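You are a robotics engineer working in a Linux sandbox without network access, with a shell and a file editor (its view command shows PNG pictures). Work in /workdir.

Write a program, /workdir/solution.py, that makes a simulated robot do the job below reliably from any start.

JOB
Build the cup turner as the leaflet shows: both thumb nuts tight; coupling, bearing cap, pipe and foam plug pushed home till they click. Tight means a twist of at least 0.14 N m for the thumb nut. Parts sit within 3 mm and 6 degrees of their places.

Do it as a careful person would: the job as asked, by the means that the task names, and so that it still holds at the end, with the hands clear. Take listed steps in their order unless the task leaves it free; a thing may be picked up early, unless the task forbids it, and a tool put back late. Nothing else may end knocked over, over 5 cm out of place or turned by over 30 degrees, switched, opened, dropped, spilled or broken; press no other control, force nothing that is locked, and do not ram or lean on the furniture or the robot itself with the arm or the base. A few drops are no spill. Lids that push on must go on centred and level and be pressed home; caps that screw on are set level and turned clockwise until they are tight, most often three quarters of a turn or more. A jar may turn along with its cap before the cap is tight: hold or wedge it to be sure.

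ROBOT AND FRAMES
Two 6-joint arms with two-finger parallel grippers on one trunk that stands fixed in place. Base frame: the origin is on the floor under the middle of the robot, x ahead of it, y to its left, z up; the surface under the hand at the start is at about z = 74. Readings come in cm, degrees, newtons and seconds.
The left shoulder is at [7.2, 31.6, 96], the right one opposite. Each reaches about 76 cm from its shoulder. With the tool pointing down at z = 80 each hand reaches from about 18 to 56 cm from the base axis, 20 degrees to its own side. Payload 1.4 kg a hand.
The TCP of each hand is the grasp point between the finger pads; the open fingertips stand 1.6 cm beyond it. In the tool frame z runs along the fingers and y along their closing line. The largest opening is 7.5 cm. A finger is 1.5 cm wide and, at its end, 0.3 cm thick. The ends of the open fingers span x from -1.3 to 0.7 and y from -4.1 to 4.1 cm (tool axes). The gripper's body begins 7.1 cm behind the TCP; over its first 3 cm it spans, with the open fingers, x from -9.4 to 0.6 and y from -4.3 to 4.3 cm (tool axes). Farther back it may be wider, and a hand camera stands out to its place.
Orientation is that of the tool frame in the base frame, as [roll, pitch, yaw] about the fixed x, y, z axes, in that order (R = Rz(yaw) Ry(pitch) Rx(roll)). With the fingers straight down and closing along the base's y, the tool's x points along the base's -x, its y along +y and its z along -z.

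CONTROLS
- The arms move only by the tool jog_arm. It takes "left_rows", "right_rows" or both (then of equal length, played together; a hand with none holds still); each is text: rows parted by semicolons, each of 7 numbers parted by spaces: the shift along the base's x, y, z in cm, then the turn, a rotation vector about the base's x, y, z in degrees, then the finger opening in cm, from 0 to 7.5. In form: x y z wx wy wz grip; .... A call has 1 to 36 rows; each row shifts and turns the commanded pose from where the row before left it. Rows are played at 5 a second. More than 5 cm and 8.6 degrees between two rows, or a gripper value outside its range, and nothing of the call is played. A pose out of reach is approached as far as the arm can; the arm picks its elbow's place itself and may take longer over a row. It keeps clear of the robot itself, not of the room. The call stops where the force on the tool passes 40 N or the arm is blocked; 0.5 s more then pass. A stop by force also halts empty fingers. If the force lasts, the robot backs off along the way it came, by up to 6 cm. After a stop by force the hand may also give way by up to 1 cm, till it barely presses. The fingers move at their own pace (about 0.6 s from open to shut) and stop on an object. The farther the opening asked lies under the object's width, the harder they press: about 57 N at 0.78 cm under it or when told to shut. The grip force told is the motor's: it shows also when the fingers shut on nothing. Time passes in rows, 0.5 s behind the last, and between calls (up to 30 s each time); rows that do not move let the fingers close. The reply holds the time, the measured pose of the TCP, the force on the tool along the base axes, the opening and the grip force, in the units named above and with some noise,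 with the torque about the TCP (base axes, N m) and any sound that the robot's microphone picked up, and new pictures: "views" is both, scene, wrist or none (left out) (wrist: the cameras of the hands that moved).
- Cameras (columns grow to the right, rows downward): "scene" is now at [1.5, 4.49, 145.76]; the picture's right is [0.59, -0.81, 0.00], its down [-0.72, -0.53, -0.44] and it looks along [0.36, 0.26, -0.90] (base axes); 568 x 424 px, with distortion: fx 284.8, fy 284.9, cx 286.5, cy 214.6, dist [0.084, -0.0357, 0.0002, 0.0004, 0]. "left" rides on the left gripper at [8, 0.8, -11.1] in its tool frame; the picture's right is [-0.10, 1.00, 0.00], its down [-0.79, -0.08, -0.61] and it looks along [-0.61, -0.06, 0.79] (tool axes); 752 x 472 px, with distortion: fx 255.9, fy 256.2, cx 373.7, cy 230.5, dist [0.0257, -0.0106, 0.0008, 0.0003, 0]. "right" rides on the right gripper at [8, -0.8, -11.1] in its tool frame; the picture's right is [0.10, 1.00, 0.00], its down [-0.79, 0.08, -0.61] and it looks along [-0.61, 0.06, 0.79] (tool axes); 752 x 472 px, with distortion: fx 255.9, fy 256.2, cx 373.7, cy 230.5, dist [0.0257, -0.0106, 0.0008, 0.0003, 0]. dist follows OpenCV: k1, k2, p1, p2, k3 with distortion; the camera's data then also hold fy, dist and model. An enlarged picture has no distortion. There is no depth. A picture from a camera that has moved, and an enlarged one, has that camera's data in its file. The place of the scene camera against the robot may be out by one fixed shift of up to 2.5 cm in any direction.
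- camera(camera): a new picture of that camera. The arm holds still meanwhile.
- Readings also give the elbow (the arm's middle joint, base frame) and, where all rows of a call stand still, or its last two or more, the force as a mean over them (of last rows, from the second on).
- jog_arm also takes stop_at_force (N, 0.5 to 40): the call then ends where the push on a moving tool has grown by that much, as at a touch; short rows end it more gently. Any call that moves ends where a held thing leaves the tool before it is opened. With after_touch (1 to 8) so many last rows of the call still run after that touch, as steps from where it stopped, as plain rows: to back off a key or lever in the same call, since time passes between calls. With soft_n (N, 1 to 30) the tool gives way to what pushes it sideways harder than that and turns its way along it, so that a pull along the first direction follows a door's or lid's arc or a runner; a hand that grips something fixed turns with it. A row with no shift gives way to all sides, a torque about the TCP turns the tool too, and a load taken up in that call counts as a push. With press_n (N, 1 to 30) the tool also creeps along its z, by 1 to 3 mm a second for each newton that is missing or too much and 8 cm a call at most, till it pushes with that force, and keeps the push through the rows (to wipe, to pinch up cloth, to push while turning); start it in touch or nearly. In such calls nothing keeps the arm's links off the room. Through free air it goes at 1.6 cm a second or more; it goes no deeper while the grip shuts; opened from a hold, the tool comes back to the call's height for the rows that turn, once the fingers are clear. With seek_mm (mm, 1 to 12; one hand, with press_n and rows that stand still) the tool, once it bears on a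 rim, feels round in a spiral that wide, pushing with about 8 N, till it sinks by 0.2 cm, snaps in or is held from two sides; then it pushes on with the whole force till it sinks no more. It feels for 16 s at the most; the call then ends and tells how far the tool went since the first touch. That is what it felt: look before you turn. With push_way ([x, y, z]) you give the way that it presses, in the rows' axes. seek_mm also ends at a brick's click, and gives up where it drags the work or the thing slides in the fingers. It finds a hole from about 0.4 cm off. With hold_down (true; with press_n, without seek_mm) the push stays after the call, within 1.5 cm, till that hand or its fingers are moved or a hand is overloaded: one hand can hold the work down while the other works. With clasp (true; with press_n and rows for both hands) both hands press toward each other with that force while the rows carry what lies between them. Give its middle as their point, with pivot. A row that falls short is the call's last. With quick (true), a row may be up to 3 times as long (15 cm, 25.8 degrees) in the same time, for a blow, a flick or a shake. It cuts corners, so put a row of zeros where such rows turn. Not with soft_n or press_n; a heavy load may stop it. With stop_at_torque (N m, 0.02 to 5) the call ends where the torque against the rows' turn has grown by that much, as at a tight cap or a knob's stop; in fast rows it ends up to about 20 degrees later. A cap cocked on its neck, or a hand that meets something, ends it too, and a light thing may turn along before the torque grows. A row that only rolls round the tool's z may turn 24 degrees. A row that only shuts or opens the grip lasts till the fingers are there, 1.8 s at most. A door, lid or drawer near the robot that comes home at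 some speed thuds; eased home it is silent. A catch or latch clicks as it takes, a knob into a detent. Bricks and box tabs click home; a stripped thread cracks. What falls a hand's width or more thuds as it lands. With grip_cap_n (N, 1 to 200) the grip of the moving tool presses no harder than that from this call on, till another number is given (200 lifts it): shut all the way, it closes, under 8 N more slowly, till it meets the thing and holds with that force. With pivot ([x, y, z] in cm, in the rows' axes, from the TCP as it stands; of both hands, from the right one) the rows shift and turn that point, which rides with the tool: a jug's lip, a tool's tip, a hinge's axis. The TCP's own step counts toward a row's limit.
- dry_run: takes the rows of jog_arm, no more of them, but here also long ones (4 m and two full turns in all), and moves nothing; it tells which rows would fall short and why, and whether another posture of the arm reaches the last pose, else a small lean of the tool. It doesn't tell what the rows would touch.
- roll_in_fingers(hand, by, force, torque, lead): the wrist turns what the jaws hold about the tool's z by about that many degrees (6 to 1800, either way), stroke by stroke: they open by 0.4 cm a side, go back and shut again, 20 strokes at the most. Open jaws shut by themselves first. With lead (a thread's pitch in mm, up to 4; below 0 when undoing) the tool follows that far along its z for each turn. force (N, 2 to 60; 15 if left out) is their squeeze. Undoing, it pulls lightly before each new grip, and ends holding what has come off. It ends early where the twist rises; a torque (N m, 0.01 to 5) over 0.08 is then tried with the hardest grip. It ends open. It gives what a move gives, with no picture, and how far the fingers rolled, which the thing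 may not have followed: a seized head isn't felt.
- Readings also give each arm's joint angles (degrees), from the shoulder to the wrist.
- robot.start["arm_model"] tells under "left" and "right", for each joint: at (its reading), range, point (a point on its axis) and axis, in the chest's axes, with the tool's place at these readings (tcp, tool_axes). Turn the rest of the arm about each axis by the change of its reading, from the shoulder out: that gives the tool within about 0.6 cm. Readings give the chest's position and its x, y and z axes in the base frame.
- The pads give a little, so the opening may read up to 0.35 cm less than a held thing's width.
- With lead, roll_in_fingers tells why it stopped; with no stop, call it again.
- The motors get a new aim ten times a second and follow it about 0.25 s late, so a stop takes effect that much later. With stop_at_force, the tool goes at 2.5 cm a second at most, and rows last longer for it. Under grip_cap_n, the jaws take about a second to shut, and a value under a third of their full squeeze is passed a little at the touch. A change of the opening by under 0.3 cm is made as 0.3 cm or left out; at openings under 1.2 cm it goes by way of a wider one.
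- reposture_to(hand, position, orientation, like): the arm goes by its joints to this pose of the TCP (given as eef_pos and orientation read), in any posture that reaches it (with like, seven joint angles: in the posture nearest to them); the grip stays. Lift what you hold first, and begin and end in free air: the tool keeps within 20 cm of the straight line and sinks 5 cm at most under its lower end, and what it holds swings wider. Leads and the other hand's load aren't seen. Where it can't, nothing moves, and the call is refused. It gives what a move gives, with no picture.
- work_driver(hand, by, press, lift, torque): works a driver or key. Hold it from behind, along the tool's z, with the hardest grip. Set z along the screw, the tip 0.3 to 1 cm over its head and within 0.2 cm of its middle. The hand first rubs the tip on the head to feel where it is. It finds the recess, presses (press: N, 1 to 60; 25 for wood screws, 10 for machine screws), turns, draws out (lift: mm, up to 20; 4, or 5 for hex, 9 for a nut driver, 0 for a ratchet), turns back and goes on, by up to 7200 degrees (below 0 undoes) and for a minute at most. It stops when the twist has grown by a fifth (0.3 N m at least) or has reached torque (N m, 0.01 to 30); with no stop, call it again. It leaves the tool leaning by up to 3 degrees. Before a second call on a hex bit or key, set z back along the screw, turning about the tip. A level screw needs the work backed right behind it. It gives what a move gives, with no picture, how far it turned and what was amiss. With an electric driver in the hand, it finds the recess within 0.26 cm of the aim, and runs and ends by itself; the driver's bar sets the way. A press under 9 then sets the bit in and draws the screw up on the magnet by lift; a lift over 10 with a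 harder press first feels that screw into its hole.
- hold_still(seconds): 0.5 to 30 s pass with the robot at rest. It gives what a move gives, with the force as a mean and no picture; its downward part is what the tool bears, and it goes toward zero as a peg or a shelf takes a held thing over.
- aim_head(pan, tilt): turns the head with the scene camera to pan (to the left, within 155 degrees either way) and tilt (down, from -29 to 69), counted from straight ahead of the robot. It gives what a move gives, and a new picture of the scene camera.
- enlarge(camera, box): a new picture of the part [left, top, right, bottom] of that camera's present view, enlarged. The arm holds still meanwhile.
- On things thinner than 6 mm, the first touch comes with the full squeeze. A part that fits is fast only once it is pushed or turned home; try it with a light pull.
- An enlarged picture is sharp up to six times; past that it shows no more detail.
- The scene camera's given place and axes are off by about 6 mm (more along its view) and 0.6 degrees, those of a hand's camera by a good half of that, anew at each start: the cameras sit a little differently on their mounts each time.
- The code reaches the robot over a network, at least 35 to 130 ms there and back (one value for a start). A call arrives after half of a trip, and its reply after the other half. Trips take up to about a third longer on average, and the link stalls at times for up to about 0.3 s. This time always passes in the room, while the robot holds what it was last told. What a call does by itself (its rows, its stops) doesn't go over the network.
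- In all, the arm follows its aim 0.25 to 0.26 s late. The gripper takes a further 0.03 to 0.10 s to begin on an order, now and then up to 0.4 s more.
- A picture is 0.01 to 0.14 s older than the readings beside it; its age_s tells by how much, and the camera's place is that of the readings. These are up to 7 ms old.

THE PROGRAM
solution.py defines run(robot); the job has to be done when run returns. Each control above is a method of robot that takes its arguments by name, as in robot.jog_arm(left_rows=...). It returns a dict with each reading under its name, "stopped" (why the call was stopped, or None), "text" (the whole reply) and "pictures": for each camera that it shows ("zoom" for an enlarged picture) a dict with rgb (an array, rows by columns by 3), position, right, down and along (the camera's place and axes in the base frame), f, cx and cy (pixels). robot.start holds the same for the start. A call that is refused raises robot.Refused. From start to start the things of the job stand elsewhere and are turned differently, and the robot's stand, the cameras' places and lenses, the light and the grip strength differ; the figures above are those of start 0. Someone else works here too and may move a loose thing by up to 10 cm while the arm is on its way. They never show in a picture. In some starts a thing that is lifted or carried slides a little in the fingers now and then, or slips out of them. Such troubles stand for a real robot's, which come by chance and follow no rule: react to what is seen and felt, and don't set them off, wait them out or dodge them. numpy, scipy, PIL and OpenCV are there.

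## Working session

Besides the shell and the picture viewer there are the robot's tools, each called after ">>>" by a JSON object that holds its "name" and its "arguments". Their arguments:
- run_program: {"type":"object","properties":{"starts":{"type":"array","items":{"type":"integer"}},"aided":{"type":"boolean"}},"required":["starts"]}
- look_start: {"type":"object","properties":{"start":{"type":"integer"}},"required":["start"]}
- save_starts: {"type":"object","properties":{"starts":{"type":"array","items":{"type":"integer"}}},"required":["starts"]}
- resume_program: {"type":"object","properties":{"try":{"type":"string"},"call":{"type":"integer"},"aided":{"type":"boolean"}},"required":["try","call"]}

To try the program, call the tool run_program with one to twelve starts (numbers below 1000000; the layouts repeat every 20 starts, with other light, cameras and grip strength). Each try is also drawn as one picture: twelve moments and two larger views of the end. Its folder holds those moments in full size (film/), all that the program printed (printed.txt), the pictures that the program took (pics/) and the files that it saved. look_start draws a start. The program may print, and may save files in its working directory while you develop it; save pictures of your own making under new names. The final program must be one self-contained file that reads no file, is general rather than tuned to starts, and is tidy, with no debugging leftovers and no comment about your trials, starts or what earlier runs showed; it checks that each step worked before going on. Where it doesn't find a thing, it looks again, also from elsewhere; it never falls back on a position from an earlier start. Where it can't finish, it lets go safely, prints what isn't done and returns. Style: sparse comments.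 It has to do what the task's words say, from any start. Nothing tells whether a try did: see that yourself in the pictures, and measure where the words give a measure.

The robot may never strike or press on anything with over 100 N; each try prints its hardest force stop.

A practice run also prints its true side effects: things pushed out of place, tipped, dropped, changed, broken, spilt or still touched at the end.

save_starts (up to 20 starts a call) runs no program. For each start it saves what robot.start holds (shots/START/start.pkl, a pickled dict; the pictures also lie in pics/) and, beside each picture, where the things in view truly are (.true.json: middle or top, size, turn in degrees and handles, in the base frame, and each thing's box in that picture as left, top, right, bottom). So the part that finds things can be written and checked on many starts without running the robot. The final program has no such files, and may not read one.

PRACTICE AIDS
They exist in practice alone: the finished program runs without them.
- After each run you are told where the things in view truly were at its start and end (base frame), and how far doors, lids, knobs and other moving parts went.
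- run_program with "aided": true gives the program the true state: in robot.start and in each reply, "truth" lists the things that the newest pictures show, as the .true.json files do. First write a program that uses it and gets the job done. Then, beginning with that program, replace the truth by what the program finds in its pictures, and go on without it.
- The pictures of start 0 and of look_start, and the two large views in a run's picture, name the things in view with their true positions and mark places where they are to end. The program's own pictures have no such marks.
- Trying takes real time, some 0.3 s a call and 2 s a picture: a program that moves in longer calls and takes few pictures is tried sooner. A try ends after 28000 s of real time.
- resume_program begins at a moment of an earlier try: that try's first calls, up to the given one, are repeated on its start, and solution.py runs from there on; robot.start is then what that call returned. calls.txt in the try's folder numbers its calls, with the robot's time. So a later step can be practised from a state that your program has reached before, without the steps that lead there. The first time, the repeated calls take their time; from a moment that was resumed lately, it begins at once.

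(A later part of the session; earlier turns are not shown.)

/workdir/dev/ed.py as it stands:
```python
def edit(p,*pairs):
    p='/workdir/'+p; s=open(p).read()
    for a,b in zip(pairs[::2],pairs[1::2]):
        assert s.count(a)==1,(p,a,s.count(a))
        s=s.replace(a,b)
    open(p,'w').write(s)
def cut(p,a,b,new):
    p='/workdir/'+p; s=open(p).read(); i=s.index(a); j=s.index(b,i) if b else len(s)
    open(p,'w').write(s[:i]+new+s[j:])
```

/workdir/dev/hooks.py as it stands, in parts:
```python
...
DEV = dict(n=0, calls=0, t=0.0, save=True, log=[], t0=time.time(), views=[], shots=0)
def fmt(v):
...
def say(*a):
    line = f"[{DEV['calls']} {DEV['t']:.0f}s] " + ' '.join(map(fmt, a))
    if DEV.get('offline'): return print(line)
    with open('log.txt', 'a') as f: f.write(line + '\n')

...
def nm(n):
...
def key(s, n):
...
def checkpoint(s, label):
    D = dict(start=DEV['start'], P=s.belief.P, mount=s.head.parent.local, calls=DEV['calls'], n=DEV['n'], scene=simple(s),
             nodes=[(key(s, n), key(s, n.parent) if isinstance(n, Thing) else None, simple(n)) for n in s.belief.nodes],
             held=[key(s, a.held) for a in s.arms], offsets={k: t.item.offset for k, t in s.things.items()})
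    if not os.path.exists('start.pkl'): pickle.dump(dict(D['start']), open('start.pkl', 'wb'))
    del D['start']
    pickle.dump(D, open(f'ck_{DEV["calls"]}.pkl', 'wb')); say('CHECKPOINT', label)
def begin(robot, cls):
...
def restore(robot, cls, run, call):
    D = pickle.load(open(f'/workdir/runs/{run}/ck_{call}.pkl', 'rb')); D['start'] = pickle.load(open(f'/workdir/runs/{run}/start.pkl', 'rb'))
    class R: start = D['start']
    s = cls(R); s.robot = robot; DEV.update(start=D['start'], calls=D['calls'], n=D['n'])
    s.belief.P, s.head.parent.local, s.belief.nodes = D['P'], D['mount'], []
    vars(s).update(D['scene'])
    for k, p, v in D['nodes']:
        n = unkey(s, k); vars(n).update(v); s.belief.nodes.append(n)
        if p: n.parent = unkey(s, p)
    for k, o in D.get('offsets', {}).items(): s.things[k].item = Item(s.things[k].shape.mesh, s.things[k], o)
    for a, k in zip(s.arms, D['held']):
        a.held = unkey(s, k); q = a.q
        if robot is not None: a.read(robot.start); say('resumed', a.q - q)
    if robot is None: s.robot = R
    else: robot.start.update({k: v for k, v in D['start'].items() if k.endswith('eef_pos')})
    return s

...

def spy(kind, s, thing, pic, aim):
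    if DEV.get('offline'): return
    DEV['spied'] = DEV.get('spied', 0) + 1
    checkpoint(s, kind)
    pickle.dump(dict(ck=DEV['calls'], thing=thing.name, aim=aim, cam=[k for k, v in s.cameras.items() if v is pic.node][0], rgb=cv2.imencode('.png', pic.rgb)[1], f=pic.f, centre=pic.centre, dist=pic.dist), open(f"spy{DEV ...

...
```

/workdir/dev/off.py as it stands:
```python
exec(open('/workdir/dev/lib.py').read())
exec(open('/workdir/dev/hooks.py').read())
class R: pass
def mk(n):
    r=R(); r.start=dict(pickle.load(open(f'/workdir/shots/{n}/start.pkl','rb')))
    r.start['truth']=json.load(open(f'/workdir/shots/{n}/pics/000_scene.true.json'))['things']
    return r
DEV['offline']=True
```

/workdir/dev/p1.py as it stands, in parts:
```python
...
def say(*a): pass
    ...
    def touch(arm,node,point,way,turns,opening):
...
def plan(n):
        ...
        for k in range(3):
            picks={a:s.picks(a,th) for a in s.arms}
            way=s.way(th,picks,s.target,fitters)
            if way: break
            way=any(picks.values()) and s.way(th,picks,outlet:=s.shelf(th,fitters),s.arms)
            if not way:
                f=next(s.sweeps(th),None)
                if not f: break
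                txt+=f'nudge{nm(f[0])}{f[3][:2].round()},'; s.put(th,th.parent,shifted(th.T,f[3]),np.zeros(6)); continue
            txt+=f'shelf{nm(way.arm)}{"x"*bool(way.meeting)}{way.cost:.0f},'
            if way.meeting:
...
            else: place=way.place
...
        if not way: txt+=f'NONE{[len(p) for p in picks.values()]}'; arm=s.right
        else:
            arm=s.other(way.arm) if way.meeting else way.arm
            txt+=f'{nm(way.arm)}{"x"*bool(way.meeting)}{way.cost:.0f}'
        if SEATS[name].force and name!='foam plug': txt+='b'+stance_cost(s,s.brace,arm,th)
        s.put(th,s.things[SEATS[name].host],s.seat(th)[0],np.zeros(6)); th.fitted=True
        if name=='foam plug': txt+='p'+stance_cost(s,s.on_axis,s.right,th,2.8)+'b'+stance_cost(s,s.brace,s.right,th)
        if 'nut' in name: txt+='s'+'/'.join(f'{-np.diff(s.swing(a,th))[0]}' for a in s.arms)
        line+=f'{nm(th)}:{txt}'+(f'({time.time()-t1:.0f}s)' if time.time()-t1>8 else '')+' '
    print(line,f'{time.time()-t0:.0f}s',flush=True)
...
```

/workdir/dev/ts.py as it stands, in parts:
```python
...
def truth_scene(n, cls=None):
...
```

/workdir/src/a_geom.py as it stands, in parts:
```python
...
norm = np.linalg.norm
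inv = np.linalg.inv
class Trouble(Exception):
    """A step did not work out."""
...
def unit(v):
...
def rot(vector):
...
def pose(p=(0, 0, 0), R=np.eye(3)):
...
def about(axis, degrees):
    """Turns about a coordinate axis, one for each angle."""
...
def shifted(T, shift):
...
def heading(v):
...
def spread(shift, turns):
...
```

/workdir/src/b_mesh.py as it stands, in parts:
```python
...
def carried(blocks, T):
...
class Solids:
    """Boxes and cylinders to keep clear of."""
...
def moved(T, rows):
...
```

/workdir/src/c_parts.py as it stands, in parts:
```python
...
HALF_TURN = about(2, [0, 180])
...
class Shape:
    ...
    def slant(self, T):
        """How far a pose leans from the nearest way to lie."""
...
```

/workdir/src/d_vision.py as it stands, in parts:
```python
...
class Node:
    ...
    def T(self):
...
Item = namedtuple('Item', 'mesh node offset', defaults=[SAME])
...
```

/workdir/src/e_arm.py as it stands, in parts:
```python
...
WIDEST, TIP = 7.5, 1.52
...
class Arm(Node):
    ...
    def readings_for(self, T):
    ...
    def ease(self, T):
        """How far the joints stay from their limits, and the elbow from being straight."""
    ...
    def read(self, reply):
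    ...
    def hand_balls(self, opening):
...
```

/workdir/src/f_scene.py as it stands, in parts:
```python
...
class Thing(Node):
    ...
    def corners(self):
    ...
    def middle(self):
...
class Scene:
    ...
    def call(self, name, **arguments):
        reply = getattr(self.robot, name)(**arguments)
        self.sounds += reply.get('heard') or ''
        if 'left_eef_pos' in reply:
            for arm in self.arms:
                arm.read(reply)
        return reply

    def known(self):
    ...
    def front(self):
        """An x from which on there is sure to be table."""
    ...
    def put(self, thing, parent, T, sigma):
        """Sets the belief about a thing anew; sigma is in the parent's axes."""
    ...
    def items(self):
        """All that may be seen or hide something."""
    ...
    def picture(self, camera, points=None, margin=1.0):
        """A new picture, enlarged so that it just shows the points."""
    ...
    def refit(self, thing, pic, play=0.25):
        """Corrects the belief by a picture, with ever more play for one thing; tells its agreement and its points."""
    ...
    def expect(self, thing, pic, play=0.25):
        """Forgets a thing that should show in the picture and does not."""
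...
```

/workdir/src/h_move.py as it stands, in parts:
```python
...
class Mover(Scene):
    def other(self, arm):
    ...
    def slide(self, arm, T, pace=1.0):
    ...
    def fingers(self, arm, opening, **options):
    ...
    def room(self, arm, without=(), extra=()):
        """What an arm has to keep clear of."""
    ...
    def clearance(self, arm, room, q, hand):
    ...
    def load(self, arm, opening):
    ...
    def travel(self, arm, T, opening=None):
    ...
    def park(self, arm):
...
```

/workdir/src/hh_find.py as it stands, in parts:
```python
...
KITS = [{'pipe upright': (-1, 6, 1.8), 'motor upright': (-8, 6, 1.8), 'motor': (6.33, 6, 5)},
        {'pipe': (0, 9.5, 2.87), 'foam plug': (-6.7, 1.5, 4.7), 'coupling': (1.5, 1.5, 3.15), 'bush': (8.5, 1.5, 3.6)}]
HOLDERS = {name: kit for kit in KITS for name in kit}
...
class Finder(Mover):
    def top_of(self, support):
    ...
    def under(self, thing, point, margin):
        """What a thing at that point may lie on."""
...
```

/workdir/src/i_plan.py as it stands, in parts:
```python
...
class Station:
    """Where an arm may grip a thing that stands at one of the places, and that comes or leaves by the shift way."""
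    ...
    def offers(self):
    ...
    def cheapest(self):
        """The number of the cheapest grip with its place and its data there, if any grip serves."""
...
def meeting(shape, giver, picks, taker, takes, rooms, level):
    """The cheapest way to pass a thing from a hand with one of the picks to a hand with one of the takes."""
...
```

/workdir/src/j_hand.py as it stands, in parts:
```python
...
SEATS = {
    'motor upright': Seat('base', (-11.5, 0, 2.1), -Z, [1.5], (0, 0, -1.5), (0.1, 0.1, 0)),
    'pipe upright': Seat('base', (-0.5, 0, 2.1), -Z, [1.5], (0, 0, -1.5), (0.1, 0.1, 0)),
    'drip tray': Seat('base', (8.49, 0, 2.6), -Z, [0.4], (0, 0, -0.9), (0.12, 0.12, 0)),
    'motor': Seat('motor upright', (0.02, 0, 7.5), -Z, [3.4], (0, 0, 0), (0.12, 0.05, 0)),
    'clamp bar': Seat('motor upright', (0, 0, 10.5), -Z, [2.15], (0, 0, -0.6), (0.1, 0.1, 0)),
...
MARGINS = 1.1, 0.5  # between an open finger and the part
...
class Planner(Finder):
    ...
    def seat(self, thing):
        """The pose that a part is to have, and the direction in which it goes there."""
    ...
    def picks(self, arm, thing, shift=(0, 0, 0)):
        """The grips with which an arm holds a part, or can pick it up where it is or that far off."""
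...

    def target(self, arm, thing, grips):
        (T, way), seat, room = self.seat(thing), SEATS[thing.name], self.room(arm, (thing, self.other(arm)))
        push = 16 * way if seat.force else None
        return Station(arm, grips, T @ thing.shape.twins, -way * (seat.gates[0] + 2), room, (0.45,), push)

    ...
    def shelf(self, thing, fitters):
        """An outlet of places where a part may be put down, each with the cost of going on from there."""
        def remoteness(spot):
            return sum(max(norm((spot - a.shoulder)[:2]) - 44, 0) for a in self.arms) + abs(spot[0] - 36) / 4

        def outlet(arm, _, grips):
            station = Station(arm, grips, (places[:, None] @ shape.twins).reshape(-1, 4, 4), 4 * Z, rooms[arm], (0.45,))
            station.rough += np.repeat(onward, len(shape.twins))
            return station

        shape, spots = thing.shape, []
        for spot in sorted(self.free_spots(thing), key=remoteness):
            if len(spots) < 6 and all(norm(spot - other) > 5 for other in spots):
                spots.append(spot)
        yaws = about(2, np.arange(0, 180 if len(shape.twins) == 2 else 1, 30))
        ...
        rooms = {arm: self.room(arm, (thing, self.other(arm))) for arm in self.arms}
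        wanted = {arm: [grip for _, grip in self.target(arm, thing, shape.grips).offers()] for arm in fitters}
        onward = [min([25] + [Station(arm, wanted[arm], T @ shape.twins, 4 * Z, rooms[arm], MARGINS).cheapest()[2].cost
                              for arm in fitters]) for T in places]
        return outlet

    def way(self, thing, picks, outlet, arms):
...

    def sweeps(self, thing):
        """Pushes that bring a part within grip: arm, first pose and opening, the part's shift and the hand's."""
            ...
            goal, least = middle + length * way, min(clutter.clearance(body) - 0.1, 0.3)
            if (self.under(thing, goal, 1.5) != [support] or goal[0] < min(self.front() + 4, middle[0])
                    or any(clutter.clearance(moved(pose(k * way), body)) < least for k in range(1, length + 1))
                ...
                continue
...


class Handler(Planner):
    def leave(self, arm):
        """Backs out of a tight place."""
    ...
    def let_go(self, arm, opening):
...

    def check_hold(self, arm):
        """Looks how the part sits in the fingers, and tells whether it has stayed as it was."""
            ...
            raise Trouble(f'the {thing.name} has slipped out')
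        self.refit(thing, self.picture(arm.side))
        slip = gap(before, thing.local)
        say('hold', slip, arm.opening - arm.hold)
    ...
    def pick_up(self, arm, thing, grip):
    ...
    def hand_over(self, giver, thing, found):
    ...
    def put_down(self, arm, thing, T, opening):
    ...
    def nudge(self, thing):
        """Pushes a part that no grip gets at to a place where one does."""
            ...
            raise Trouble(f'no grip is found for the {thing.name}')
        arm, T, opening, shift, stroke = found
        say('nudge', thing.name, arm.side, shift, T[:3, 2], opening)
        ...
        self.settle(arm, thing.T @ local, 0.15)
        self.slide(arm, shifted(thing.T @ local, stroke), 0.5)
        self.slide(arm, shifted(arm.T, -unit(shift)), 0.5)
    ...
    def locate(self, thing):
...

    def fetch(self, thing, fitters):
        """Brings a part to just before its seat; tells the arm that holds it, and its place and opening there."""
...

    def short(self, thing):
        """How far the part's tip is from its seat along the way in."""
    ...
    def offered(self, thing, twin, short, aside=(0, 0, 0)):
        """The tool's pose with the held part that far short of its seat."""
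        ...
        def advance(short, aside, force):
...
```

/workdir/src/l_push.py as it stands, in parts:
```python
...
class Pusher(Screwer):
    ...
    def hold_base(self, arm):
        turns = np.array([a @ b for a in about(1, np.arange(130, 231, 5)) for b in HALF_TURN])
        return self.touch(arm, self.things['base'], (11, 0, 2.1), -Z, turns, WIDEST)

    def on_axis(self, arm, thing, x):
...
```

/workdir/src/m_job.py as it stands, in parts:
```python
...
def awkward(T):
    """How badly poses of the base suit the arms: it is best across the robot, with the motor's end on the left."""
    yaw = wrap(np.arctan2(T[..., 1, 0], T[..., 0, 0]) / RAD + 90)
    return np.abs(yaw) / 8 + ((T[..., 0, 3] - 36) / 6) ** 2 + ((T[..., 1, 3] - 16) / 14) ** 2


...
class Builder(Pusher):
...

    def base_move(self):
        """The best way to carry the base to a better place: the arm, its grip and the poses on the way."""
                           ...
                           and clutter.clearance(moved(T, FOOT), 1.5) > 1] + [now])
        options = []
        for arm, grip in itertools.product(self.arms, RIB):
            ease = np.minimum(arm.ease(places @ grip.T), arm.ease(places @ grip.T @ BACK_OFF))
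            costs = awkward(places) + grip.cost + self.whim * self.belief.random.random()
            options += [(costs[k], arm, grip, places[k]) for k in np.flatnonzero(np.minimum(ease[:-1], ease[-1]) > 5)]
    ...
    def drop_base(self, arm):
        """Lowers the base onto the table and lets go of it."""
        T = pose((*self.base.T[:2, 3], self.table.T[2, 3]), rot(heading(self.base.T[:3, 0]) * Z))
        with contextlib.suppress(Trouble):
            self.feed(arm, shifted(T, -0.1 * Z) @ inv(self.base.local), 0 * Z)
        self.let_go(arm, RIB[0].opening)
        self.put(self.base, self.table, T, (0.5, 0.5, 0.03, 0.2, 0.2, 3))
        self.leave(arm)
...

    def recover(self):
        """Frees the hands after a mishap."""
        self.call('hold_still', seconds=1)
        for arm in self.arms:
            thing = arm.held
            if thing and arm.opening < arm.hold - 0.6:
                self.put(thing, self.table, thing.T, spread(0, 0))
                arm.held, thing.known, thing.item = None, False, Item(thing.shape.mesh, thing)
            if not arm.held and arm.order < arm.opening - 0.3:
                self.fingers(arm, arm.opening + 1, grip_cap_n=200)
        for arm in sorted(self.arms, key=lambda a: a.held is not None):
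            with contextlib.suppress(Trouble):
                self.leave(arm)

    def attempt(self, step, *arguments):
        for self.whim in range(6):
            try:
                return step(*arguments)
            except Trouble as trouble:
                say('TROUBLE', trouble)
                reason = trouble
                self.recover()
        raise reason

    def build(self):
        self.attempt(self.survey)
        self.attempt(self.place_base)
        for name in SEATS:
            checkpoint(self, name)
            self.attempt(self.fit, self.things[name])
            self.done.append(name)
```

```bash
cd /workdir; export OMP_NUM_THREADS=1 OPENBLAS_NUM_THREADS=1; cat > /tmp/e.py <<'E'
exec(open('/workdir/dev/ed.py').read())
edit('src/j_hand.py', "self.under(thing, goal, 1.5) != [support] or", "self.under(thing, goal, 1.5 * (support is not self.table)) != [support] or")
E
python /tmp/e.py; cat > /tmp/a.py <<'E'
exec(open('/workdir/dev/ts.py').read())
for n,name in ((2,'second nut'),(9,'second nut'),(15,'second nut')):
    s=truth_scene(n); t=s.things[name]
    d={nm(o):round(float(Solids(carried(o.shape.blocks,o.T)).clearance(moved(t.T,t.shape.balls),9)),1) for o in s.known() if o is not t}
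    print(n,name,t.T[:3,3],t.T[:3,2],{k:v for k,v in d.items() if v<4})
    for g in s.picks(s.left,t): print('   ',g.width,fmt(g.cost),g.opening,(t.T@g.T)[:3,2],(t.T@g.T)[:3,0])
E
python /tmp/a.py; python dev/p1.py 2 9 15
```

```text
2 second nut [37.3  30.96 75.  ] [-0.79 -0.32  0.52] {'B1': -0.0, 'cap': 2.9}
9 second nut [34.3  43.21 75.1 ] [1.   0.03 0.  ] {'base': 2.3, 'B1': -0.0}
    1.3 3.85 3.5 [ 0.  0. -1.] [-0.03  1.   -0.  ]
    1.3 4.14 3.5 [-0.02  0.5  -0.87] [ 0.03 -0.87 -0.5 ]
15 second nut [34.6  31.68 75.1 ] [-0.99 -0.12  0.  ] {'B1': -0.0}
    1.3 4.97 3.5 [-0.03  0.26 -0.97] [ 0.12 -0.96 -0.26]
    1.3 3.20 3.5 [-0. -0. -1.] [-0.12  0.99  0.  ]
2 [37. 13.] -90 MU:L1 PU:L1 tray:R4 motor:L2 bar:L4 n1:L3s230/0 n2:NONE[0, 0]s235/0 coup:R9b4 bush:R3 cap:Lx16b pipe:R8b4 foam:R7p4b4  11s
9 [39. 25.] -79 MU:L1 PU:L1 tray:L3 motor:L2 bar:L4 n1:L3s230/0 n2:NONE[0, 0]s235/0(9s) coup:L7b6 bush:L3 cap:Lx22b pipe:R8b5 foam:L6p5b5  15s
15 [43. 17.] -90 MU:L1 PU:L1 tray:L3 motor:L2 bar:L4 n1:L3s225/0 n2:NONE[0, 0]s235/0(8s) coup:R12b5 bush:R5 cap:Lx18b pipe:R8b5 foam:L6p4b5  17s
```

```bash
cd /workdir; export OMP_NUM_THREADS=1 OPENBLAS_NUM_THREADS=1; cat > /tmp/e.py <<'E'
exec(open('/workdir/dev/ed.py').read())
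cut('src/j_hand.py', '    def sweeps(self', 'class Handler', '''    def sweep(self, thing, way, length):
        """The arm, its first pose and its opening for pushing a part that far along the table, if there is room."""
        own, floor = Solids(carried(thing.shape.blocks, thing.T)), self.top_of(thing.parent) + 0.35
        fork = min(0.5 * np.ptp(thing.corners() @ np.cross(Z, way)), 4)
        rooms = {arm: self.room(arm, (thing, self.other(arm))) for arm in self.arms}
        shifts = np.array([k * (length + 0.7) * way + h * Z for k in np.linspace(0, 1, 5) for h in (0, 4)])
        for opening, side, lean, flip, arm in itertools.product((fork, 0), (0, -12, 12), (0, -15, 15, -30, 30, -45, 45),
                                                                HALF_TURN, self.arms):
            R = rot(heading(way) * Z) @ rot(side * X) @ rot((180 + lean) * Y)
            hand, T = arm.hand_balls(opening), pose(thing.middle(), R) @ flip @ pose(-TIP * Z)
            T[2, 3] += floor - moved(T, hand[hand[:, 2] > 0])[:, 2].min()
            while own.clearance(moved(T, hand)) < 0.6:
                T = shifted(T, -0.2 * way)
            poses = shifted(np.tile(T, (len(shifts), 1, 1)), shifts)
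            if arm.ease(poses).min() > 4 and all(self.clearance(arm, rooms[arm], q, hand) > 0.25
                                                 for q in arm.readings_for(poses)):
                return arm, T, opening

    def sweeps(self, thing):
        """Pushes that keep a part on what it lies on; first those that are sure to bring it within grip."""
        support, axis = thing.parent, thing.T[:3, 2]
        clutter, body = Solids(self.clutter((thing, support))), moved(thing.T, thing.shape.balls)
        ways = about(2, heading(support.T[:3, 0]) + 15 * self.belief.random.permutation(24))[:, :3, 0]
        least, rolls = min(clutter.clearance(body) - 0.15, 0.3), 'nut' in thing.name and abs(axis[2]) < 0.3
        for (sure, length), way in itertools.product(((1, 4), (1, 7), (1, 10), (0, 3)), ways):
            goal = thing.middle() + length * way
            if (self.under(thing, goal, 1.5 * (support is not self.table)) == [support]
                    and goal[0] > min(self.front() + 2, thing.middle()[0]) and (not rolls or abs(way @ axis) > 0.8)
                    and all(clutter.clearance(moved(pose(k * way), body)) > least for k in range(1, length + 1))
                    and (not sure or any(self.picks(arm, thing, length * way) for arm in self.arms))):
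                found = self.sweep(thing, way, length)
                if found:
                    yield *found, length * way


''')
edit('src/j_hand.py', "arm, T, opening, shift, stroke = found", "arm, T, opening, shift = found", "shifted(thing.T @ local, stroke)", "shifted(thing.T @ local, shift + 0.7 * unit(shift))")
edit('dev/p1.py', "s.put(th,th.parent,shifted(th.T,f[3]),np.zeros(6)); continue", "s.put(th,th.parent,shifted(th.T,f[3]) if k==0 else pose((*(th.T[:2,3]+f[3][:2]),74.65)),np.zeros(6)); continue")
E
python /tmp/e.py;  python dev/p1.py 2 9 15 & python dev/p1.py 5 13; wait
```

```text
5 [32. 20.] -90 MU:L1 PU:L1 tray:R5 motor:L2 bar:L4 n1:L3s235/0 n2:nudgeL[-4.  0.],L4s240/0(9s) coup:L7b5 bush:R3 cap:Lx19b pipe:R8b5 foam:L6p4b5  17s
2 [37. 13.] -90 MU:L1 PU:L1 tray:R4 motor:L2 bar:L4 n1:L3s230/0 n2:NONE[0, 0]s235/0(18s) coup:R9b4 bush:R3 cap:Lx16b pipe:R8b4 foam:R7p4b4  28s
13 [43. 17.] -85 MU:L3 PU:L1 tray:L3 motor:L2 bar:L4 n1:L3s230/0 n2:L3s235/0 coup:R10b4 bush:R4 cap:nudgeL[-7.  1.],Lx19b pipe:R8b4 foam:L6p5b4  9s
9 [39. 25.] -79 MU:L1 PU:L1 tray:L3 motor:L2 bar:L4 n1:L3s230/0 n2:nudgeL[-3.  0.],NONE[0, 0]s235/0(43s) coup:L7b6 bush:L3 cap:Lx22b pipe:R8b5 foam:L6p5b5  50s
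15 [43. 17.] -90 MU:L1 PU:L1 tray:L3 motor:L2 bar:L4 n1:L3s225/0 n2:NONE[0, 0]s235/0 coup:R12b5 bush:R5 cap:Lx18b pipe:R8b5 foam:L6p4b5  12s
```

```bash
cd /workdir; export OMP_NUM_THREADS=1 OPENBLAS_NUM_THREADS=1; cat >> dev/ts.py <<'E'
def upto(n, stop):
    s = truth_scene(n); b = s.base
    for k in range(3):
        m = awkward(b.T) > 2.5 and s.base_move()
        if not m: break
        T = b.T @ m[2][-1]; T[2, 3] = 74; b.local = inv(s.table.T) @ T
    for name in SEATS:
        if name == stop: break
        th = s.things[name]; s.put(th, s.things[SEATS[name].host], s.seat(th)[0], np.zeros(6)); th.fitted = True
    return s
E
cat > /tmp/a.py <<'E'
exec(open('/workdir/dev/ts.py').read())
for n in (2,15,9):
    s=upto(n,'second nut'); thing=s.things['second nut']; self=s
    support, axis = thing.parent, thing.T[:3, 2]
    clutter, body = Solids(self.clutter((thing, support))), moved(thing.T, thing.shape.balls)
    least= min(clutter.clearance(body) - 0.15, 0.3)
    print(n, nm(support), thing.T[:3,3], s.things['motor upright'].T[:3,3], heading(s.things['first board'].T[:3,0]), s.front())
    for h in range(-180,180,15):
        way=rot(h*Z)@X; goal=thing.middle()+4*way
        ok=all(clutter.clearance(moved(pose(k * way), body)) > least for k in range(1, 5))
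        if ok: print('  ',h,[nm(u) for u in self.under(thing, goal, 0)], [len(s.picks(s.left,thing,L*way)) for L in (4,7)], (lambda f: f and (f[1][:3,2],f[2]))(s.sweep(thing,way,4)))
E
python /tmp/a.py
```

```text
2 table [37.3  30.96 75.  ] [36.71 24.6  76.1 ] -102.0 29.710993299913607
   -180 ['table'] [0, 4] None
   -165 ['table'] [0, 0] None
   -15 ['table'] [0, 0] None
15 table [34.6  31.68 75.1 ] [42.89 28.4  76.1 ] -84.0 29.889734461302645
   -165 ['table'] [2, 2] None
   -150 ['table'] [2, 2] None
   -135 ['table'] [2, 2] None
   -120 ['table'] [1, 2] None
   -105 ['table'] [0, 1] None
   -90 ['table'] [0, 0] None
   -75 ['table'] [0, 0] None
9 table [34.3  43.21 75.1 ] [37.21 36.69 76.1 ] -88.0 19.989734461302646
   -180 ['table'] [0, 0] None
   -165 ['table'] [1, 1] None
   -150 ['table'] [1, 1] None
   -135 ['table'] [1, 0] None
   -15 ['table'] [0, 0] None
   0 ['table'] [0, 0] None
```

```bash
cd /workdir; export OMP_NUM_THREADS=1 OPENBLAS_NUM_THREADS=1; cat > /tmp/e.py <<'E'
exec(open('/workdir/dev/ed.py').read())
edit('src/j_hand.py', """        wanted = {arm: [grip for _, grip in self.target(arm, thing, shape.grips).offers()] for arm in fitters}
        onward = [min([25] + [Station(arm, wanted[arm], T @ shape.twins, 4 * Z, rooms[arm], MARGINS).cheapest()[2].cost
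                              for arm in fitters]) for T in places]
        return outlet
""", """        onward = np.full(len(places), 25.0)
        with self.foreseen(thing):
            for arm in fitters:
                target = self.target(arm, thing, shape.grips)
                wanted = [grip for _, grip in target.offers()]
                stations = [Station(arm, wanted, T @ shape.twins, 4 * Z, target.room, MARGINS) for T in places]
                onward = np.minimum(onward, [station.cheapest()[2].cost for station in stations])
        return outlet
""", "    def target(self, arm", '''    @contextlib.contextmanager
    def foreseen(self, thing):
        """Pictures the parts that come before this one as fitted."""
        parts = [self.things[name] for name in itertools.takewhile(thing.name.__ne__, SEATS)]
        saved = [(part.parent, part.local, part.known) for part in parts]
        for part in parts:
            part.parent, part.local, part.known = self.things[SEATS[part.name].host], pose(SEATS[part.name].at), True
        try:
            yield
        finally:
            for part, state in zip(parts, saved):
                part.parent, part.local, part.known = state

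    def handy(self, thing, shift=(0, 0, 0)):
        """Whether a part, where it is or that far off, can be picked up when its turn comes."""
        with self.foreseen(thing):
            return any(len(self.picks(arm, thing, shift)) > 1 for arm in self.arms)

    def target(self, arm''',
"any(self.picks(arm, thing, length * way) for arm in self.arms))):", "self.handy(thing, length * way))):")
cut('src/j_hand.py', '    def fetch(self', '    def short(self', '''    def advance(self, thing, picks, fitters, way=None):
        """Takes the next step of a way; without one, the part is laid down or pushed for a new grip."""
        way = way or any(picks.values()) and self.way(thing, picks, self.shelf(thing, fitters), self.arms)
        if not way:
            self.nudge(thing)
        elif way.arm.held is not thing:
            self.pick_up(way.arm, thing, way.pick)
        elif way.meeting:
            self.hand_over(way.arm, thing, way.meeting)
        else:
            self.put_down(way.arm, thing, way.place, way.opening)

    def make_way(self, thing):
        """Moves a loose part aside if the work would shut it in."""
        for _ in range(8):
            if not isinstance(thing.parent, Arm) and thing.known and self.handy(thing):
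                return
            if thing.known and not thing.doubtful:
                self.advance(thing, {arm: self.picks(arm, thing) for arm in self.arms}, self.arms)
            self.locate(thing)

    def fetch(self, thing, fitters):
        """Brings a part to just before its seat; tells the arm that holds it, and its place and opening there."""
        for _ in range(10):
            self.locate(thing)
            picks = {arm: self.picks(arm, thing) for arm in self.arms}
            way = self.way(thing, picks, self.target, fitters)
            if way and way.arm.held is thing and not way.meeting:
                twin = inv(self.seat(thing)[0]) @ way.place
                self.park(self.other(way.arm))
                self.travel(way.arm, self.offered(thing, twin, SEATS[thing.name].gates[0] + 2))
                if self.check_hold(way.arm):
                    return way.arm, twin, way.opening
            else:
                self.advance(thing, picks, fitters, way)
        raise Trouble(f'no grip is found for the {thing.name}')

''')
edit('src/m_job.py', """        options = []
        for arm, grip in""", """        crowding = sum(3 * np.exp(-(norm((places @ pose((-11.5, 0, 0)))[:, :3, 3] - part.T[:3, 3], axis=1) / 10) ** 2)
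                       for part in self.strays())
        options = []
        for arm, grip in""", "costs = awkward(places) + grip.cost", "costs = awkward(places) + crowding + grip.cost",
"    def base_move(self):", '''    def strays(self):
        return [part for part in self.known() if part.name in SEATS and part.name not in HOLDERS]

    def base_move(self):''',
"""        self.attempt(self.place_base)
""", """        self.attempt(self.place_base)
        for part in self.strays():
            if norm((part.T - self.base.T)[:2, 3]) < 26:
                self.attempt(self.make_way, part)
""")
cut('dev/p1.py', "    for name in SEATS:", "        if SEATS[name].force and", '''    def step(th, way, picks, fitters):
        way=way or any(picks.values()) and s.way(th,picks,outlet:=s.shelf(th,fitters),s.arms)
        if not way:
            f=next(s.sweeps(th),None)
            if not f: return f'NONE{[len(p) for p in picks.values()]},'
            T=shifted(th.T,f[3])
            if th.shape.slant(T)>7: T=pose((*T[:2,3],74.65))
            s.put(th,th.parent,T,np.zeros(6)); return f'nudge{nm(f[0])}{f[3][:2].round()},'
        if way.meeting:
            a=s.other(way.arm); g,t,_=(st:=outlet(a,th,[way.meeting.taken])).cheapest(); place=st.places[t]
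        else: place=way.place
        s.put(th,s.under(th,place[:3,3],0)[0],place,np.zeros(6))
        return f'shelf{nm(way.arm)}{"x"*bool(way.meeting)}{way.cost:.0f}{place[:2,3].round()},'
    for th in s.strays():
        if norm((th.T-b.T)[:2,3])<26:
            for k in range(3):
                if s.handy(th): break
                line+=f'EARLY {nm(th)}:'+step(th,None,{a:s.picks(a,th) for a in s.arms},s.arms)+' '
    for name in SEATS:
        th=s.things[name]; t1=time.time(); fitters=[s.right] if name=='pipe' else s.arms; txt=''
        for k in range(3):
            picks={a:s.picks(a,th) for a in s.arms}
            way=s.way(th,picks,s.target,fitters)
            if way: break
            txt+=step(th,None,picks,fitters)
        arm=s.right
        if way:
            arm=s.other(way.arm) if way.meeting else way.arm
            txt+=f'{nm(way.arm)}{"x"*bool(way.meeting)}{way.cost:.0f}'
''')
E
python /tmp/e.py;  timeout 570 python dev/p1.py 2 9 15 0 1 3 4 6 7 8 > /tmp/p1a.txt 2>&1 & timeout 570 python dev/p1.py 5 13 10 11 12 14 16 17 18 19  > /tmp/p1b.txt 2>&1; wait; cat /tmp/p1a.txt /tmp/p1b.txt | sed 's/MU:L. PU:L1 //; s/motor:L2 //; s/pipe:R.b. //; s/s2[0-9]*\/0//g'
```

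```text
2 [37.  8.] -90 EARLY n2:nudgeL[ 3. -1.], EARLY n2:shelfL6[36. 28.], tray:R4 bar:L4 n1:L3 n2:L3 coup:R8b4 bush:R2 cap:Lx16b foam:R6p4b4  101s
9 [39. 25.] -79 EARLY n2:shelfLx17[32. 12.], tray:L3 bar:L4 n1:L3 n2:L3 coup:L7b6 bush:L3 cap:Lx22b foam:L6p5b5  33s
15 [43. 17.] -90 EARLY n2:shelfLx19[ 34. -18.], tray:L3 bar:L4 n1:L3 n2:L5 coup:R12b5 bush:R5 cap:Lx18b foam:L6p4b5  32s
0 [32. 30.] -90 tray:L5 bar:L6 n1:L3 n2:L4 coup:L7b6 bush:L2 cap:shelfLx22[52.  0.],L7b foam:L6p4b7  19s
1 [37.  7.] -90 tray:R5 bar:L4 n1:L4 n2:L4 coup:R9b4 bush:R2 cap:Lx17b foam:R6p4b4  19s
3 [38. 17.] -90 tray:L3 bar:L4 n1:L3 n2:L3 coup:L7b5 bush:L3 cap:Lx18b foam:L6p4b5  17s
4 [39. 28.] -90 tray:L5 bar:L4 n1:L3 n2:L3 coup:L7b6 bush:L2 cap:shelfLx20[26. 18.],L4b(8s) foam:L6p4b6  29s
6 [36. 25.] -96 tray:L3 bar:L5 n1:L7 n2:Lx18 coup:L9b5 bush:L3 cap:L5b foam:L6p4b6  11s
7 [32. 20.] -90 tray:L3 bar:L4 n1:L3 n2:L3 coup:L10b4 bush:R3 cap:Lx18b foam:L6p4b5  20s
8 [37. 14.] -95 tray:R4 bar:L4 n1:Lx17 n2:L5 coup:R9b5 bush:R3 cap:Lx17b foam:L6p4b5  15s
5 [32. 20.] -90 EARLY n2:shelfL6[44. 12.], tray:R5 bar:L4 n1:L3 n2:L3 coup:L7b5 bush:R3 cap:Lx19b foam:L6p4b5  32s
13 [45. 16.] -90 tray:L3 bar:L4 n1:L3 n2:L3 coup:L11b5 bush:R5 cap:nudgeL[-5. -4.],Lx21b foam:L6p4b5  18s
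10 [38. 11.] -90 tray:R3 bar:L4 n1:L5 n2:L3 coup:R9b4 bush:R2 cap:Lx16b foam:R6p4b4  16s
11 [38. 13.] -90 tray:R6 bar:L4 n1:L3 n2:L3 coup:R9b4 bush:R3 cap:Lx16b foam:L6p4b4  22s
12 [39. 20.] -86 tray:L3 bar:L4 n1:L3 n2:L3 coup:L10b5 bush:L4 cap:Lx22b foam:L6p4b5  17s
14 [39. 28.] -90 tray:L3 bar:L4 n1:L3 n2:L3 coup:L7bFAIL bush:L2 cap:shelfLx19[30. -6.],L4b foam:L6p4b6  28s
16 [41. 10.] -93 tray:L4 bar:L4 n1:L4 n2:L3 coup:R9b4 bush:R3 cap:Lx16b foam:R6p4b4  18s
17 [34. 28.] -90 tray:L3 bar:L4 n1:shelfLx19[28.  0.],L3(22s) n2:L3 coup:L7b5 bush:L2 cap:shelfLx19[30.  2.],L4b foam:L6p4b6  47s
18 [39. 23.] -95 tray:L5 bar:L4 n1:L3 n2:L4 coup:L7b5 bush:L2 cap:shelfLx22[54. -6.],L8b foam:L6p4b6  16s
19 [39. 21.] -90 tray:L3 bar:L4 n1:L3 n2:L3 coup:L7b5 bush:R6 cap:Lx21b foam:L6p4b5  26s
```

```bash
cd /workdir; export OMP_NUM_THREADS=1 OPENBLAS_NUM_THREADS=1; cat > /tmp/e.py <<'E'
exec(open('/workdir/dev/ed.py').read())
edit('src/m_job.py', """    return np.abs(yaw) / 8 + ((T[..., 0, 3] - 36) / 6) ** 2 + ((T[..., 1, 3] - 16) / 14) ** 2
""", """    x, y = T[..., 0, 3], T[..., 1, 3]
    stretch = np.maximum(np.hypot(x - 6, y + 19) - 55.5, 0)
    return np.abs(yaw) / 8 + ((x - 36) / 6) ** 2 + ((y - 16) / 14) ** 2 + stretch ** 2
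""")
edit('src/l_push.py', """        return self.touch(arm, self.things['base'], (11, 0, 2.1), -Z, turns, WIDEST)
""", """        with contextlib.suppress(Trouble):
            return self.touch(arm, self.things['base'], (11, 0, 2.1), -Z, turns, WIDEST)
        return self.touch(arm, self.things['base'], (13.8, 0, 2.1), -Z, turns, WIDEST)
""")
edit('src/f_scene.py', """        reply = getattr(self.robot, name)(**arguments)
""", """        try:
            reply = getattr(self.robot, name)(**arguments)
        except self.robot.Refused as refusal:
            raise Trouble(f'the robot refused a call ({refusal})')
""")
edit('src/j_hand.py', """                if self.check_hold(way.arm):
                    return way.arm, twin""", """                if self.check_hold(way.arm, self.things['base']):
                    return way.arm, twin""", "def check_hold(self, arm):", "def check_hold(self, arm, *others):",
"""        self.refit(thing, self.picture(arm.side))
        slip""", """        pic = self.picture(arm.side)
        self.refit(thing, pic)
        for other in others:
            self.expect(other, pic, 0.05)
        slip""")
cut('src/m_job.py', '    def recover(self', None, '''    def recover(self):
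        """Frees the hands after a mishap."""
        self.call('hold_still', seconds=1)
        for arm in self.arms:
            thing = arm.held
            if thing and arm.opening < arm.hold - 0.6:
                self.put(thing, self.table, thing.T, spread(0, 0))
                arm.held, thing.known, thing.item = None, False, Item(thing.shape.mesh, thing)
            if not arm.held and arm.order < arm.opening - 0.3:
                self.fingers(arm, arm.opening + 1, grip_cap_n=200)
        for arm in sorted(self.arms, key=lambda a: a.held is not None):
            with contextlib.suppress(Trouble):
                self.drop_base(arm) if arm.held is self.base else self.leave(arm)

    def attempt(self, step, *arguments):
        for self.whim in range(6):
            try:
                return step(*arguments)
            except Trouble as trouble:
                say('TROUBLE', trouble)
                reason = trouble
                self.recover()
        raise reason

    def prepare(self):
        self.attempt(self.survey)
        checkpoint(self, 'surveyed')
        self.attempt(self.place_base)
        for part in self.strays():
            if norm((part.T - self.base.T)[:2, 3]) < 26:
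                self.attempt(self.make_way, part)

    def build(self):
        for name in list(SEATS)[len(self.done):]:
            checkpoint(self, name)
            self.attempt(self.fit, self.things[name])
            self.done.append(name)

    def lay_down(self, arm):
        """Puts a held part on a free spot, or else lowers it where it is."""
        thing = arm.held
        station = self.shelf(thing, [])(arm, thing, self.picks(arm, thing))
        _, place, grip = station.cheapest()
        with contextlib.suppress(Trouble):
            if place is not None:
                self.put_down(arm, thing, station.places[place], grip.opening)
        if arm.held:
            room, rows, depth = self.room(arm), moved(arm.T, self.load(arm, arm.opening)), 0
            while depth < 30 and room.clearance(moved(pose(-depth * Z), rows)) > 0.4:
                depth += 0.3
            with contextlib.suppress(Trouble):
                self.slide(arm, shifted(arm.T, -depth * Z))
            self.let_go(arm, arm.width + 1)
            thing.known = False

    def retire(self):
        """Empties the hands and takes them away from the work."""
        for arm in self.arms:
            with contextlib.suppress(Trouble):
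                if arm.held:
                    self.lay_down(arm)
                self.leave(arm)
        for arm in self.arms:
            with contextlib.suppress(Trouble):
                self.park(arm)


def run(robot):
    builder = Builder(robot)
    try:
        builder.prepare()
        builder.build()
    except Trouble as trouble:
        print(f'Stopped, as {trouble}. Not done:', ', '.join(list(SEATS)[len(builder.done):]))
    finally:
        builder.retire()
''')
edit('dev/hooks.py', "held=[key(s, a.held) for a in s.arms],", "held=[key(s, a.held) for a in s.arms], done=getattr(s, 'done', []), kits={k: (KITS.index(t.kit[0]), t.kit[1]) for k, t in s.things.items() if t.kit},",
"    for a, k in zip(s.arms, D['held']):", "    s.done = list(D.get('done', []))\n    for k, (i, flip) in D.get('kits', {}).items(): s.things[k].kit = KITS[i], flip\n    for a, k in zip(s.arms, D['held']):",
"class R: start = D['start']", "class R: start = D['start']; Refused = KeyError",
"""def spy(kind, s, thing, pic, aim):
    if DEV.get('offline'): return""", """def spy(kind, s, thing, pic, aim):
    if DEV.get('offline'): return""")
E
python /tmp/e.py; cat > dev/t8.py <<'E'
def main(robot):
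    s = begin(robot, Builder)
    try:
        if not s.done and 'RESUME' not in globals(): s.prepare()
        elif not s.done and globals().get('PREP'):
            s.survey = lambda: None; s.prepare()
        s.build()
    except Trouble as t:
        say('GAVE UP', t); print('GAVE UP', t)
    finally:
        print(f"t={DEV['t']:.0f}", 'done:', len(s.done), 'troubles:', DEV.get('troubles'))
    s.retire()
E
cat > /tmp/e.py <<'E'
exec(open('/workdir/dev/ed.py').read())
edit('dev/hooks.py', "    if DEV.get('offline'): return print(line)", "    if a[0] == 'TROUBLE': DEV.setdefault('troubles', []).append(f\"{DEV['calls']}:{a[1]}\")\n    if DEV.get('offline'): return print(line)")
E
python /tmp/e.py; python dev/build.py hooks t8; python dev/p1.py 14 4
```

```text
2776 lines
14 [36. 28.] -90 MU:L3 PU:L1 tray:L3 motor:L2 bar:L4 n1:L3s230/0 n2:L3s230/0 coup:L7b6 bush:L2 cap:shelfLx18[30. -6.],L4b pipe:R9b6 foam:L6p4b6  21s
4 [34. 28.] -90 MU:L1 PU:L1 tray:L5 motor:L2 bar:L4 n1:L3s230/0 n2:L3s235/0 coup:L7b5 bush:L2 cap:shelfLx22[52. -4.],L8b pipe:R9b6 foam:L6p4b6  19s
```

>>> {"name": "run_program", "arguments": {"starts": [16,11]}}

```text
start 16: the program ran to its end; ended at 52 s after 36 calls; force stops 0; side effects: ct motor post is still touched; picture: runs/040_start16/film.png
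truly, at the start (base frame, cm): turner base middle [41.1, 10.3, 75.0], turned -93.0 degrees; motor upright middle [45.1, 50.3, 81.0], turned -90.0 degrees; pipe upright middle [45.1, 43.3, 80.0], turned -90.0 degrees; drip tray middle [28.7, -14.2, 76.7], turned -90.0 degrees; geared motor middle [45.1, 35.2, 79.0], turned 94.0 degrees; clamp bar middle [25.2, 52.2, 76.4], turned -166.0 degrees; bearing bush middle [40.1, -29.5, 77.6], turned -103.0 degrees; thumb nut middle [31.9, 46.5, 76.4], turned -49.0 degrees; thumb nut middle [28.8, 26.8, 74.6], turned -138.0 degrees; shaft coupling middle [39.4, -22.5, 77.1], turned 96.0 degrees; bearing cap middle [36.5, 50.4, 76.4], turned 55.0 degrees; banded pipe middle [47.2, -20.2, 76.8], turned -103.0 degrees; green foam plug middle [38.5, -14.3, 78.6], turned -84.0 degrees; pipe parts board middle [37.7, -21.2, 75.0], turned -84.0 degrees; motor parts board middle [39.1, 42.3, 75.4], turned -90.0 degrees; purple t-shirt middle [40.1, -59.0, 76.8], its own corners (two of the hem, then the upper outer ends) [[38.3, -65.3, 74.2], [47.0, -62.4, 74.2], [49.7, -59.4, 74.1], [31.9, -63.4, 74.1]], the middle of its top edge [42.2, -49.0, 74.2], 20% lying open
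truly, at the end (base frame, cm): turner base middle [41.1, 10.3, 75.0], turned -93.0 degrees; motor upright middle [44.8, 50.2, 84.5], turned -90.0 degrees; pipe upright middle [45.1, 43.3, 80.0], turned -90.0 degrees; drip tray middle [28.7, -14.2, 76.7], turned -90.0 degrees; geared motor middle [45.1, 35.2, 79.0], turned 92.0 degrees; clamp bar middle [25.2, 52.2, 76.4], turned -166.0 degrees; bearing bush middle [40.1, -29.5, 77.6], turned -103.0 degrees; thumb nut middle [31.9, 46.5, 76.4], turned -49.0 degrees; thumb nut middle [28.8, 26.8, 74.6], turned -138.0 degrees; shaft coupling middle [39.4, -22.5, 77.1], turned 96.0 degrees; bearing cap middle [36.5, 50.4, 76.4], turned 37.0 degrees; banded pipe middle [47.2, -20.2, 76.8], turned -103.0 degrees; green foam plug middle [38.5, -14.3, 78.6], turned -84.0 degrees; motor parts board middle [39.1, 42.3, 75.4], turned -90.0 degrees; cup turner leaflet middle [67.4, 18.5, 87.3], turned -86.0 degrees; purple t-shirt middle [40.1, -59.0, 76.8], its own corners (two of the hem, then the upper outer ends) [[38.3, -65.3, 74.2], [47.0, -62.4, 74.2], [49.7, -59.4, 74.1], [31.9, -63.4, 74.1]], the middle of its top edge [42.2, -49.0, 74.2], 20% lying open
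t=52 done: 0 troubles: None
rm: self.picks(arm, thing) for arm in self.arms}
                  ~~~~~~~~~~^^^^^^^^^^^^
  File "solution.py", line 1848, in picks
    return [Grip(inv(thing.local), arm.width)] * (thing is arm.held)
                                   ^^^^^^^^^
AttributeError: 'Arm' object has no attribute 'width'

done 75s real, cpu 22

start 11: the program ran to its end; ended at 2309 s after 973 calls; force stops 0; side effects: none; picture: runs/040_start11/film.png
truly, at the start (base frame, cm): turner base middle [29.3, 9.8, 75.0], turned -11.0 degrees; motor upright middle [40.0, 55.4, 81.0], turned -103.0 degrees; pipe upright middle [38.4, 48.6, 80.0], turned -103.0 degrees; drip tray middle [24.5, -14.7, 76.7], turned 58.0 degrees; geared motor middle [36.6, 40.7, 79.0], turned 82.0 degrees; clamp bar middle [28.0, 46.0, 76.4], turned -20.0 degrees; bearing bush middle [35.0, -24.6, 77.6], turned -159.0 degrees; thumb nut middle [31.3, 58.1, 76.4], turned 86.0 degrees; thumb nut middle [29.0, 31.8, 74.6], turned 121.0 degrees; shaft coupling middle [35.3, -17.5, 77.1], turned 88.0 degrees; bearing cap middle [22.4, 53.1, 76.4], turned 58.0 degrees; banded pipe middle [43.3, -16.4, 76.8], turned -159.0 degrees; green foam plug middle [35.6, -9.4, 78.6], turned -92.0 degrees; motor parts board middle [32.3, 49.0, 75.4], turned -103.0 degrees; pipe parts board middle [33.8, -16.0, 75.0], turned -92.0 degrees; purple t-shirt middle [35.1, -54.0, 76.8], its own corners (two of the hem, then the upper outer ends) [[33.3, -60.3, 74.2], [42.0, -57.4, 74.2], [44.7, -54.4, 74.1], [26.9, -58.4, 74.1]], the middle of its top edge [37.2, -44.0, 74.2], 20% lying open
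truly, at the end (base frame, cm): turner base middle [40.2, 10.5, 75.8], turned -90.0 degrees; motor upright middle [40.3, 22.4, 81.5], turned -90.0 degrees; pipe upright middle [40.2, 11.3, 81.1], turned -91.0 degrees; drip tray middle [40.2, 2.2, 77.8], turned 90.0 degrees; geared motor middle [38.6, 42.5, 77.6], turned 88.0 degrees; clamp bar middle [29.6, 49.6, 76.4], turned -13.0 degrees; bearing bush middle [35.0, -24.6, 77.6], turned -99.0 degrees; thumb nut middle [31.2, 62.0, 76.4], turned 94.0 degrees; thumb nut middle [29.0, 31.8, 74.6], turned 121.0 degrees; shaft coupling middle [35.3, -17.6, 77.1], turned 88.0 degrees; bearing cap middle [23.0, 55.9, 76.4], turned 69.0 degrees; banded pipe middle [43.3, -16.4, 76.8], turned -99.0 degrees; green foam plug middle [35.6, -9.4, 78.6], turned -93.0 degrees; motor parts board middle [33.5, 53.3, 75.4], turned -95.0 degrees; purple t-shirt middle [35.1, -54.0, 76.8], its own corners (two of the hem, then the upper outer ends) [[33.3, -60.3, 74.2], [42.0, -57.4, 74.2], [44.7, -54.4, 74.1], [26.9, -58.4, 74.1]], the middle of its top edge [37.2, -44.0, 74.2], 20% lying open
GAVE UP the motor is not found
t=2302 done: 3 troubles: ['42:the right arm was stopped', '68:the motor upright is not where it was', '149:the fingers missed the pipe upright', '237:the pipe upright does not go in', '311:the pipe upright does not go in', '383:the motor is not where it was', '501:the motor is not found', '617:the motor is not found', '732:the motor is not found', '848:the motor is not found', '971:the motor is not found']
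done 3534s real, cpu 726
```

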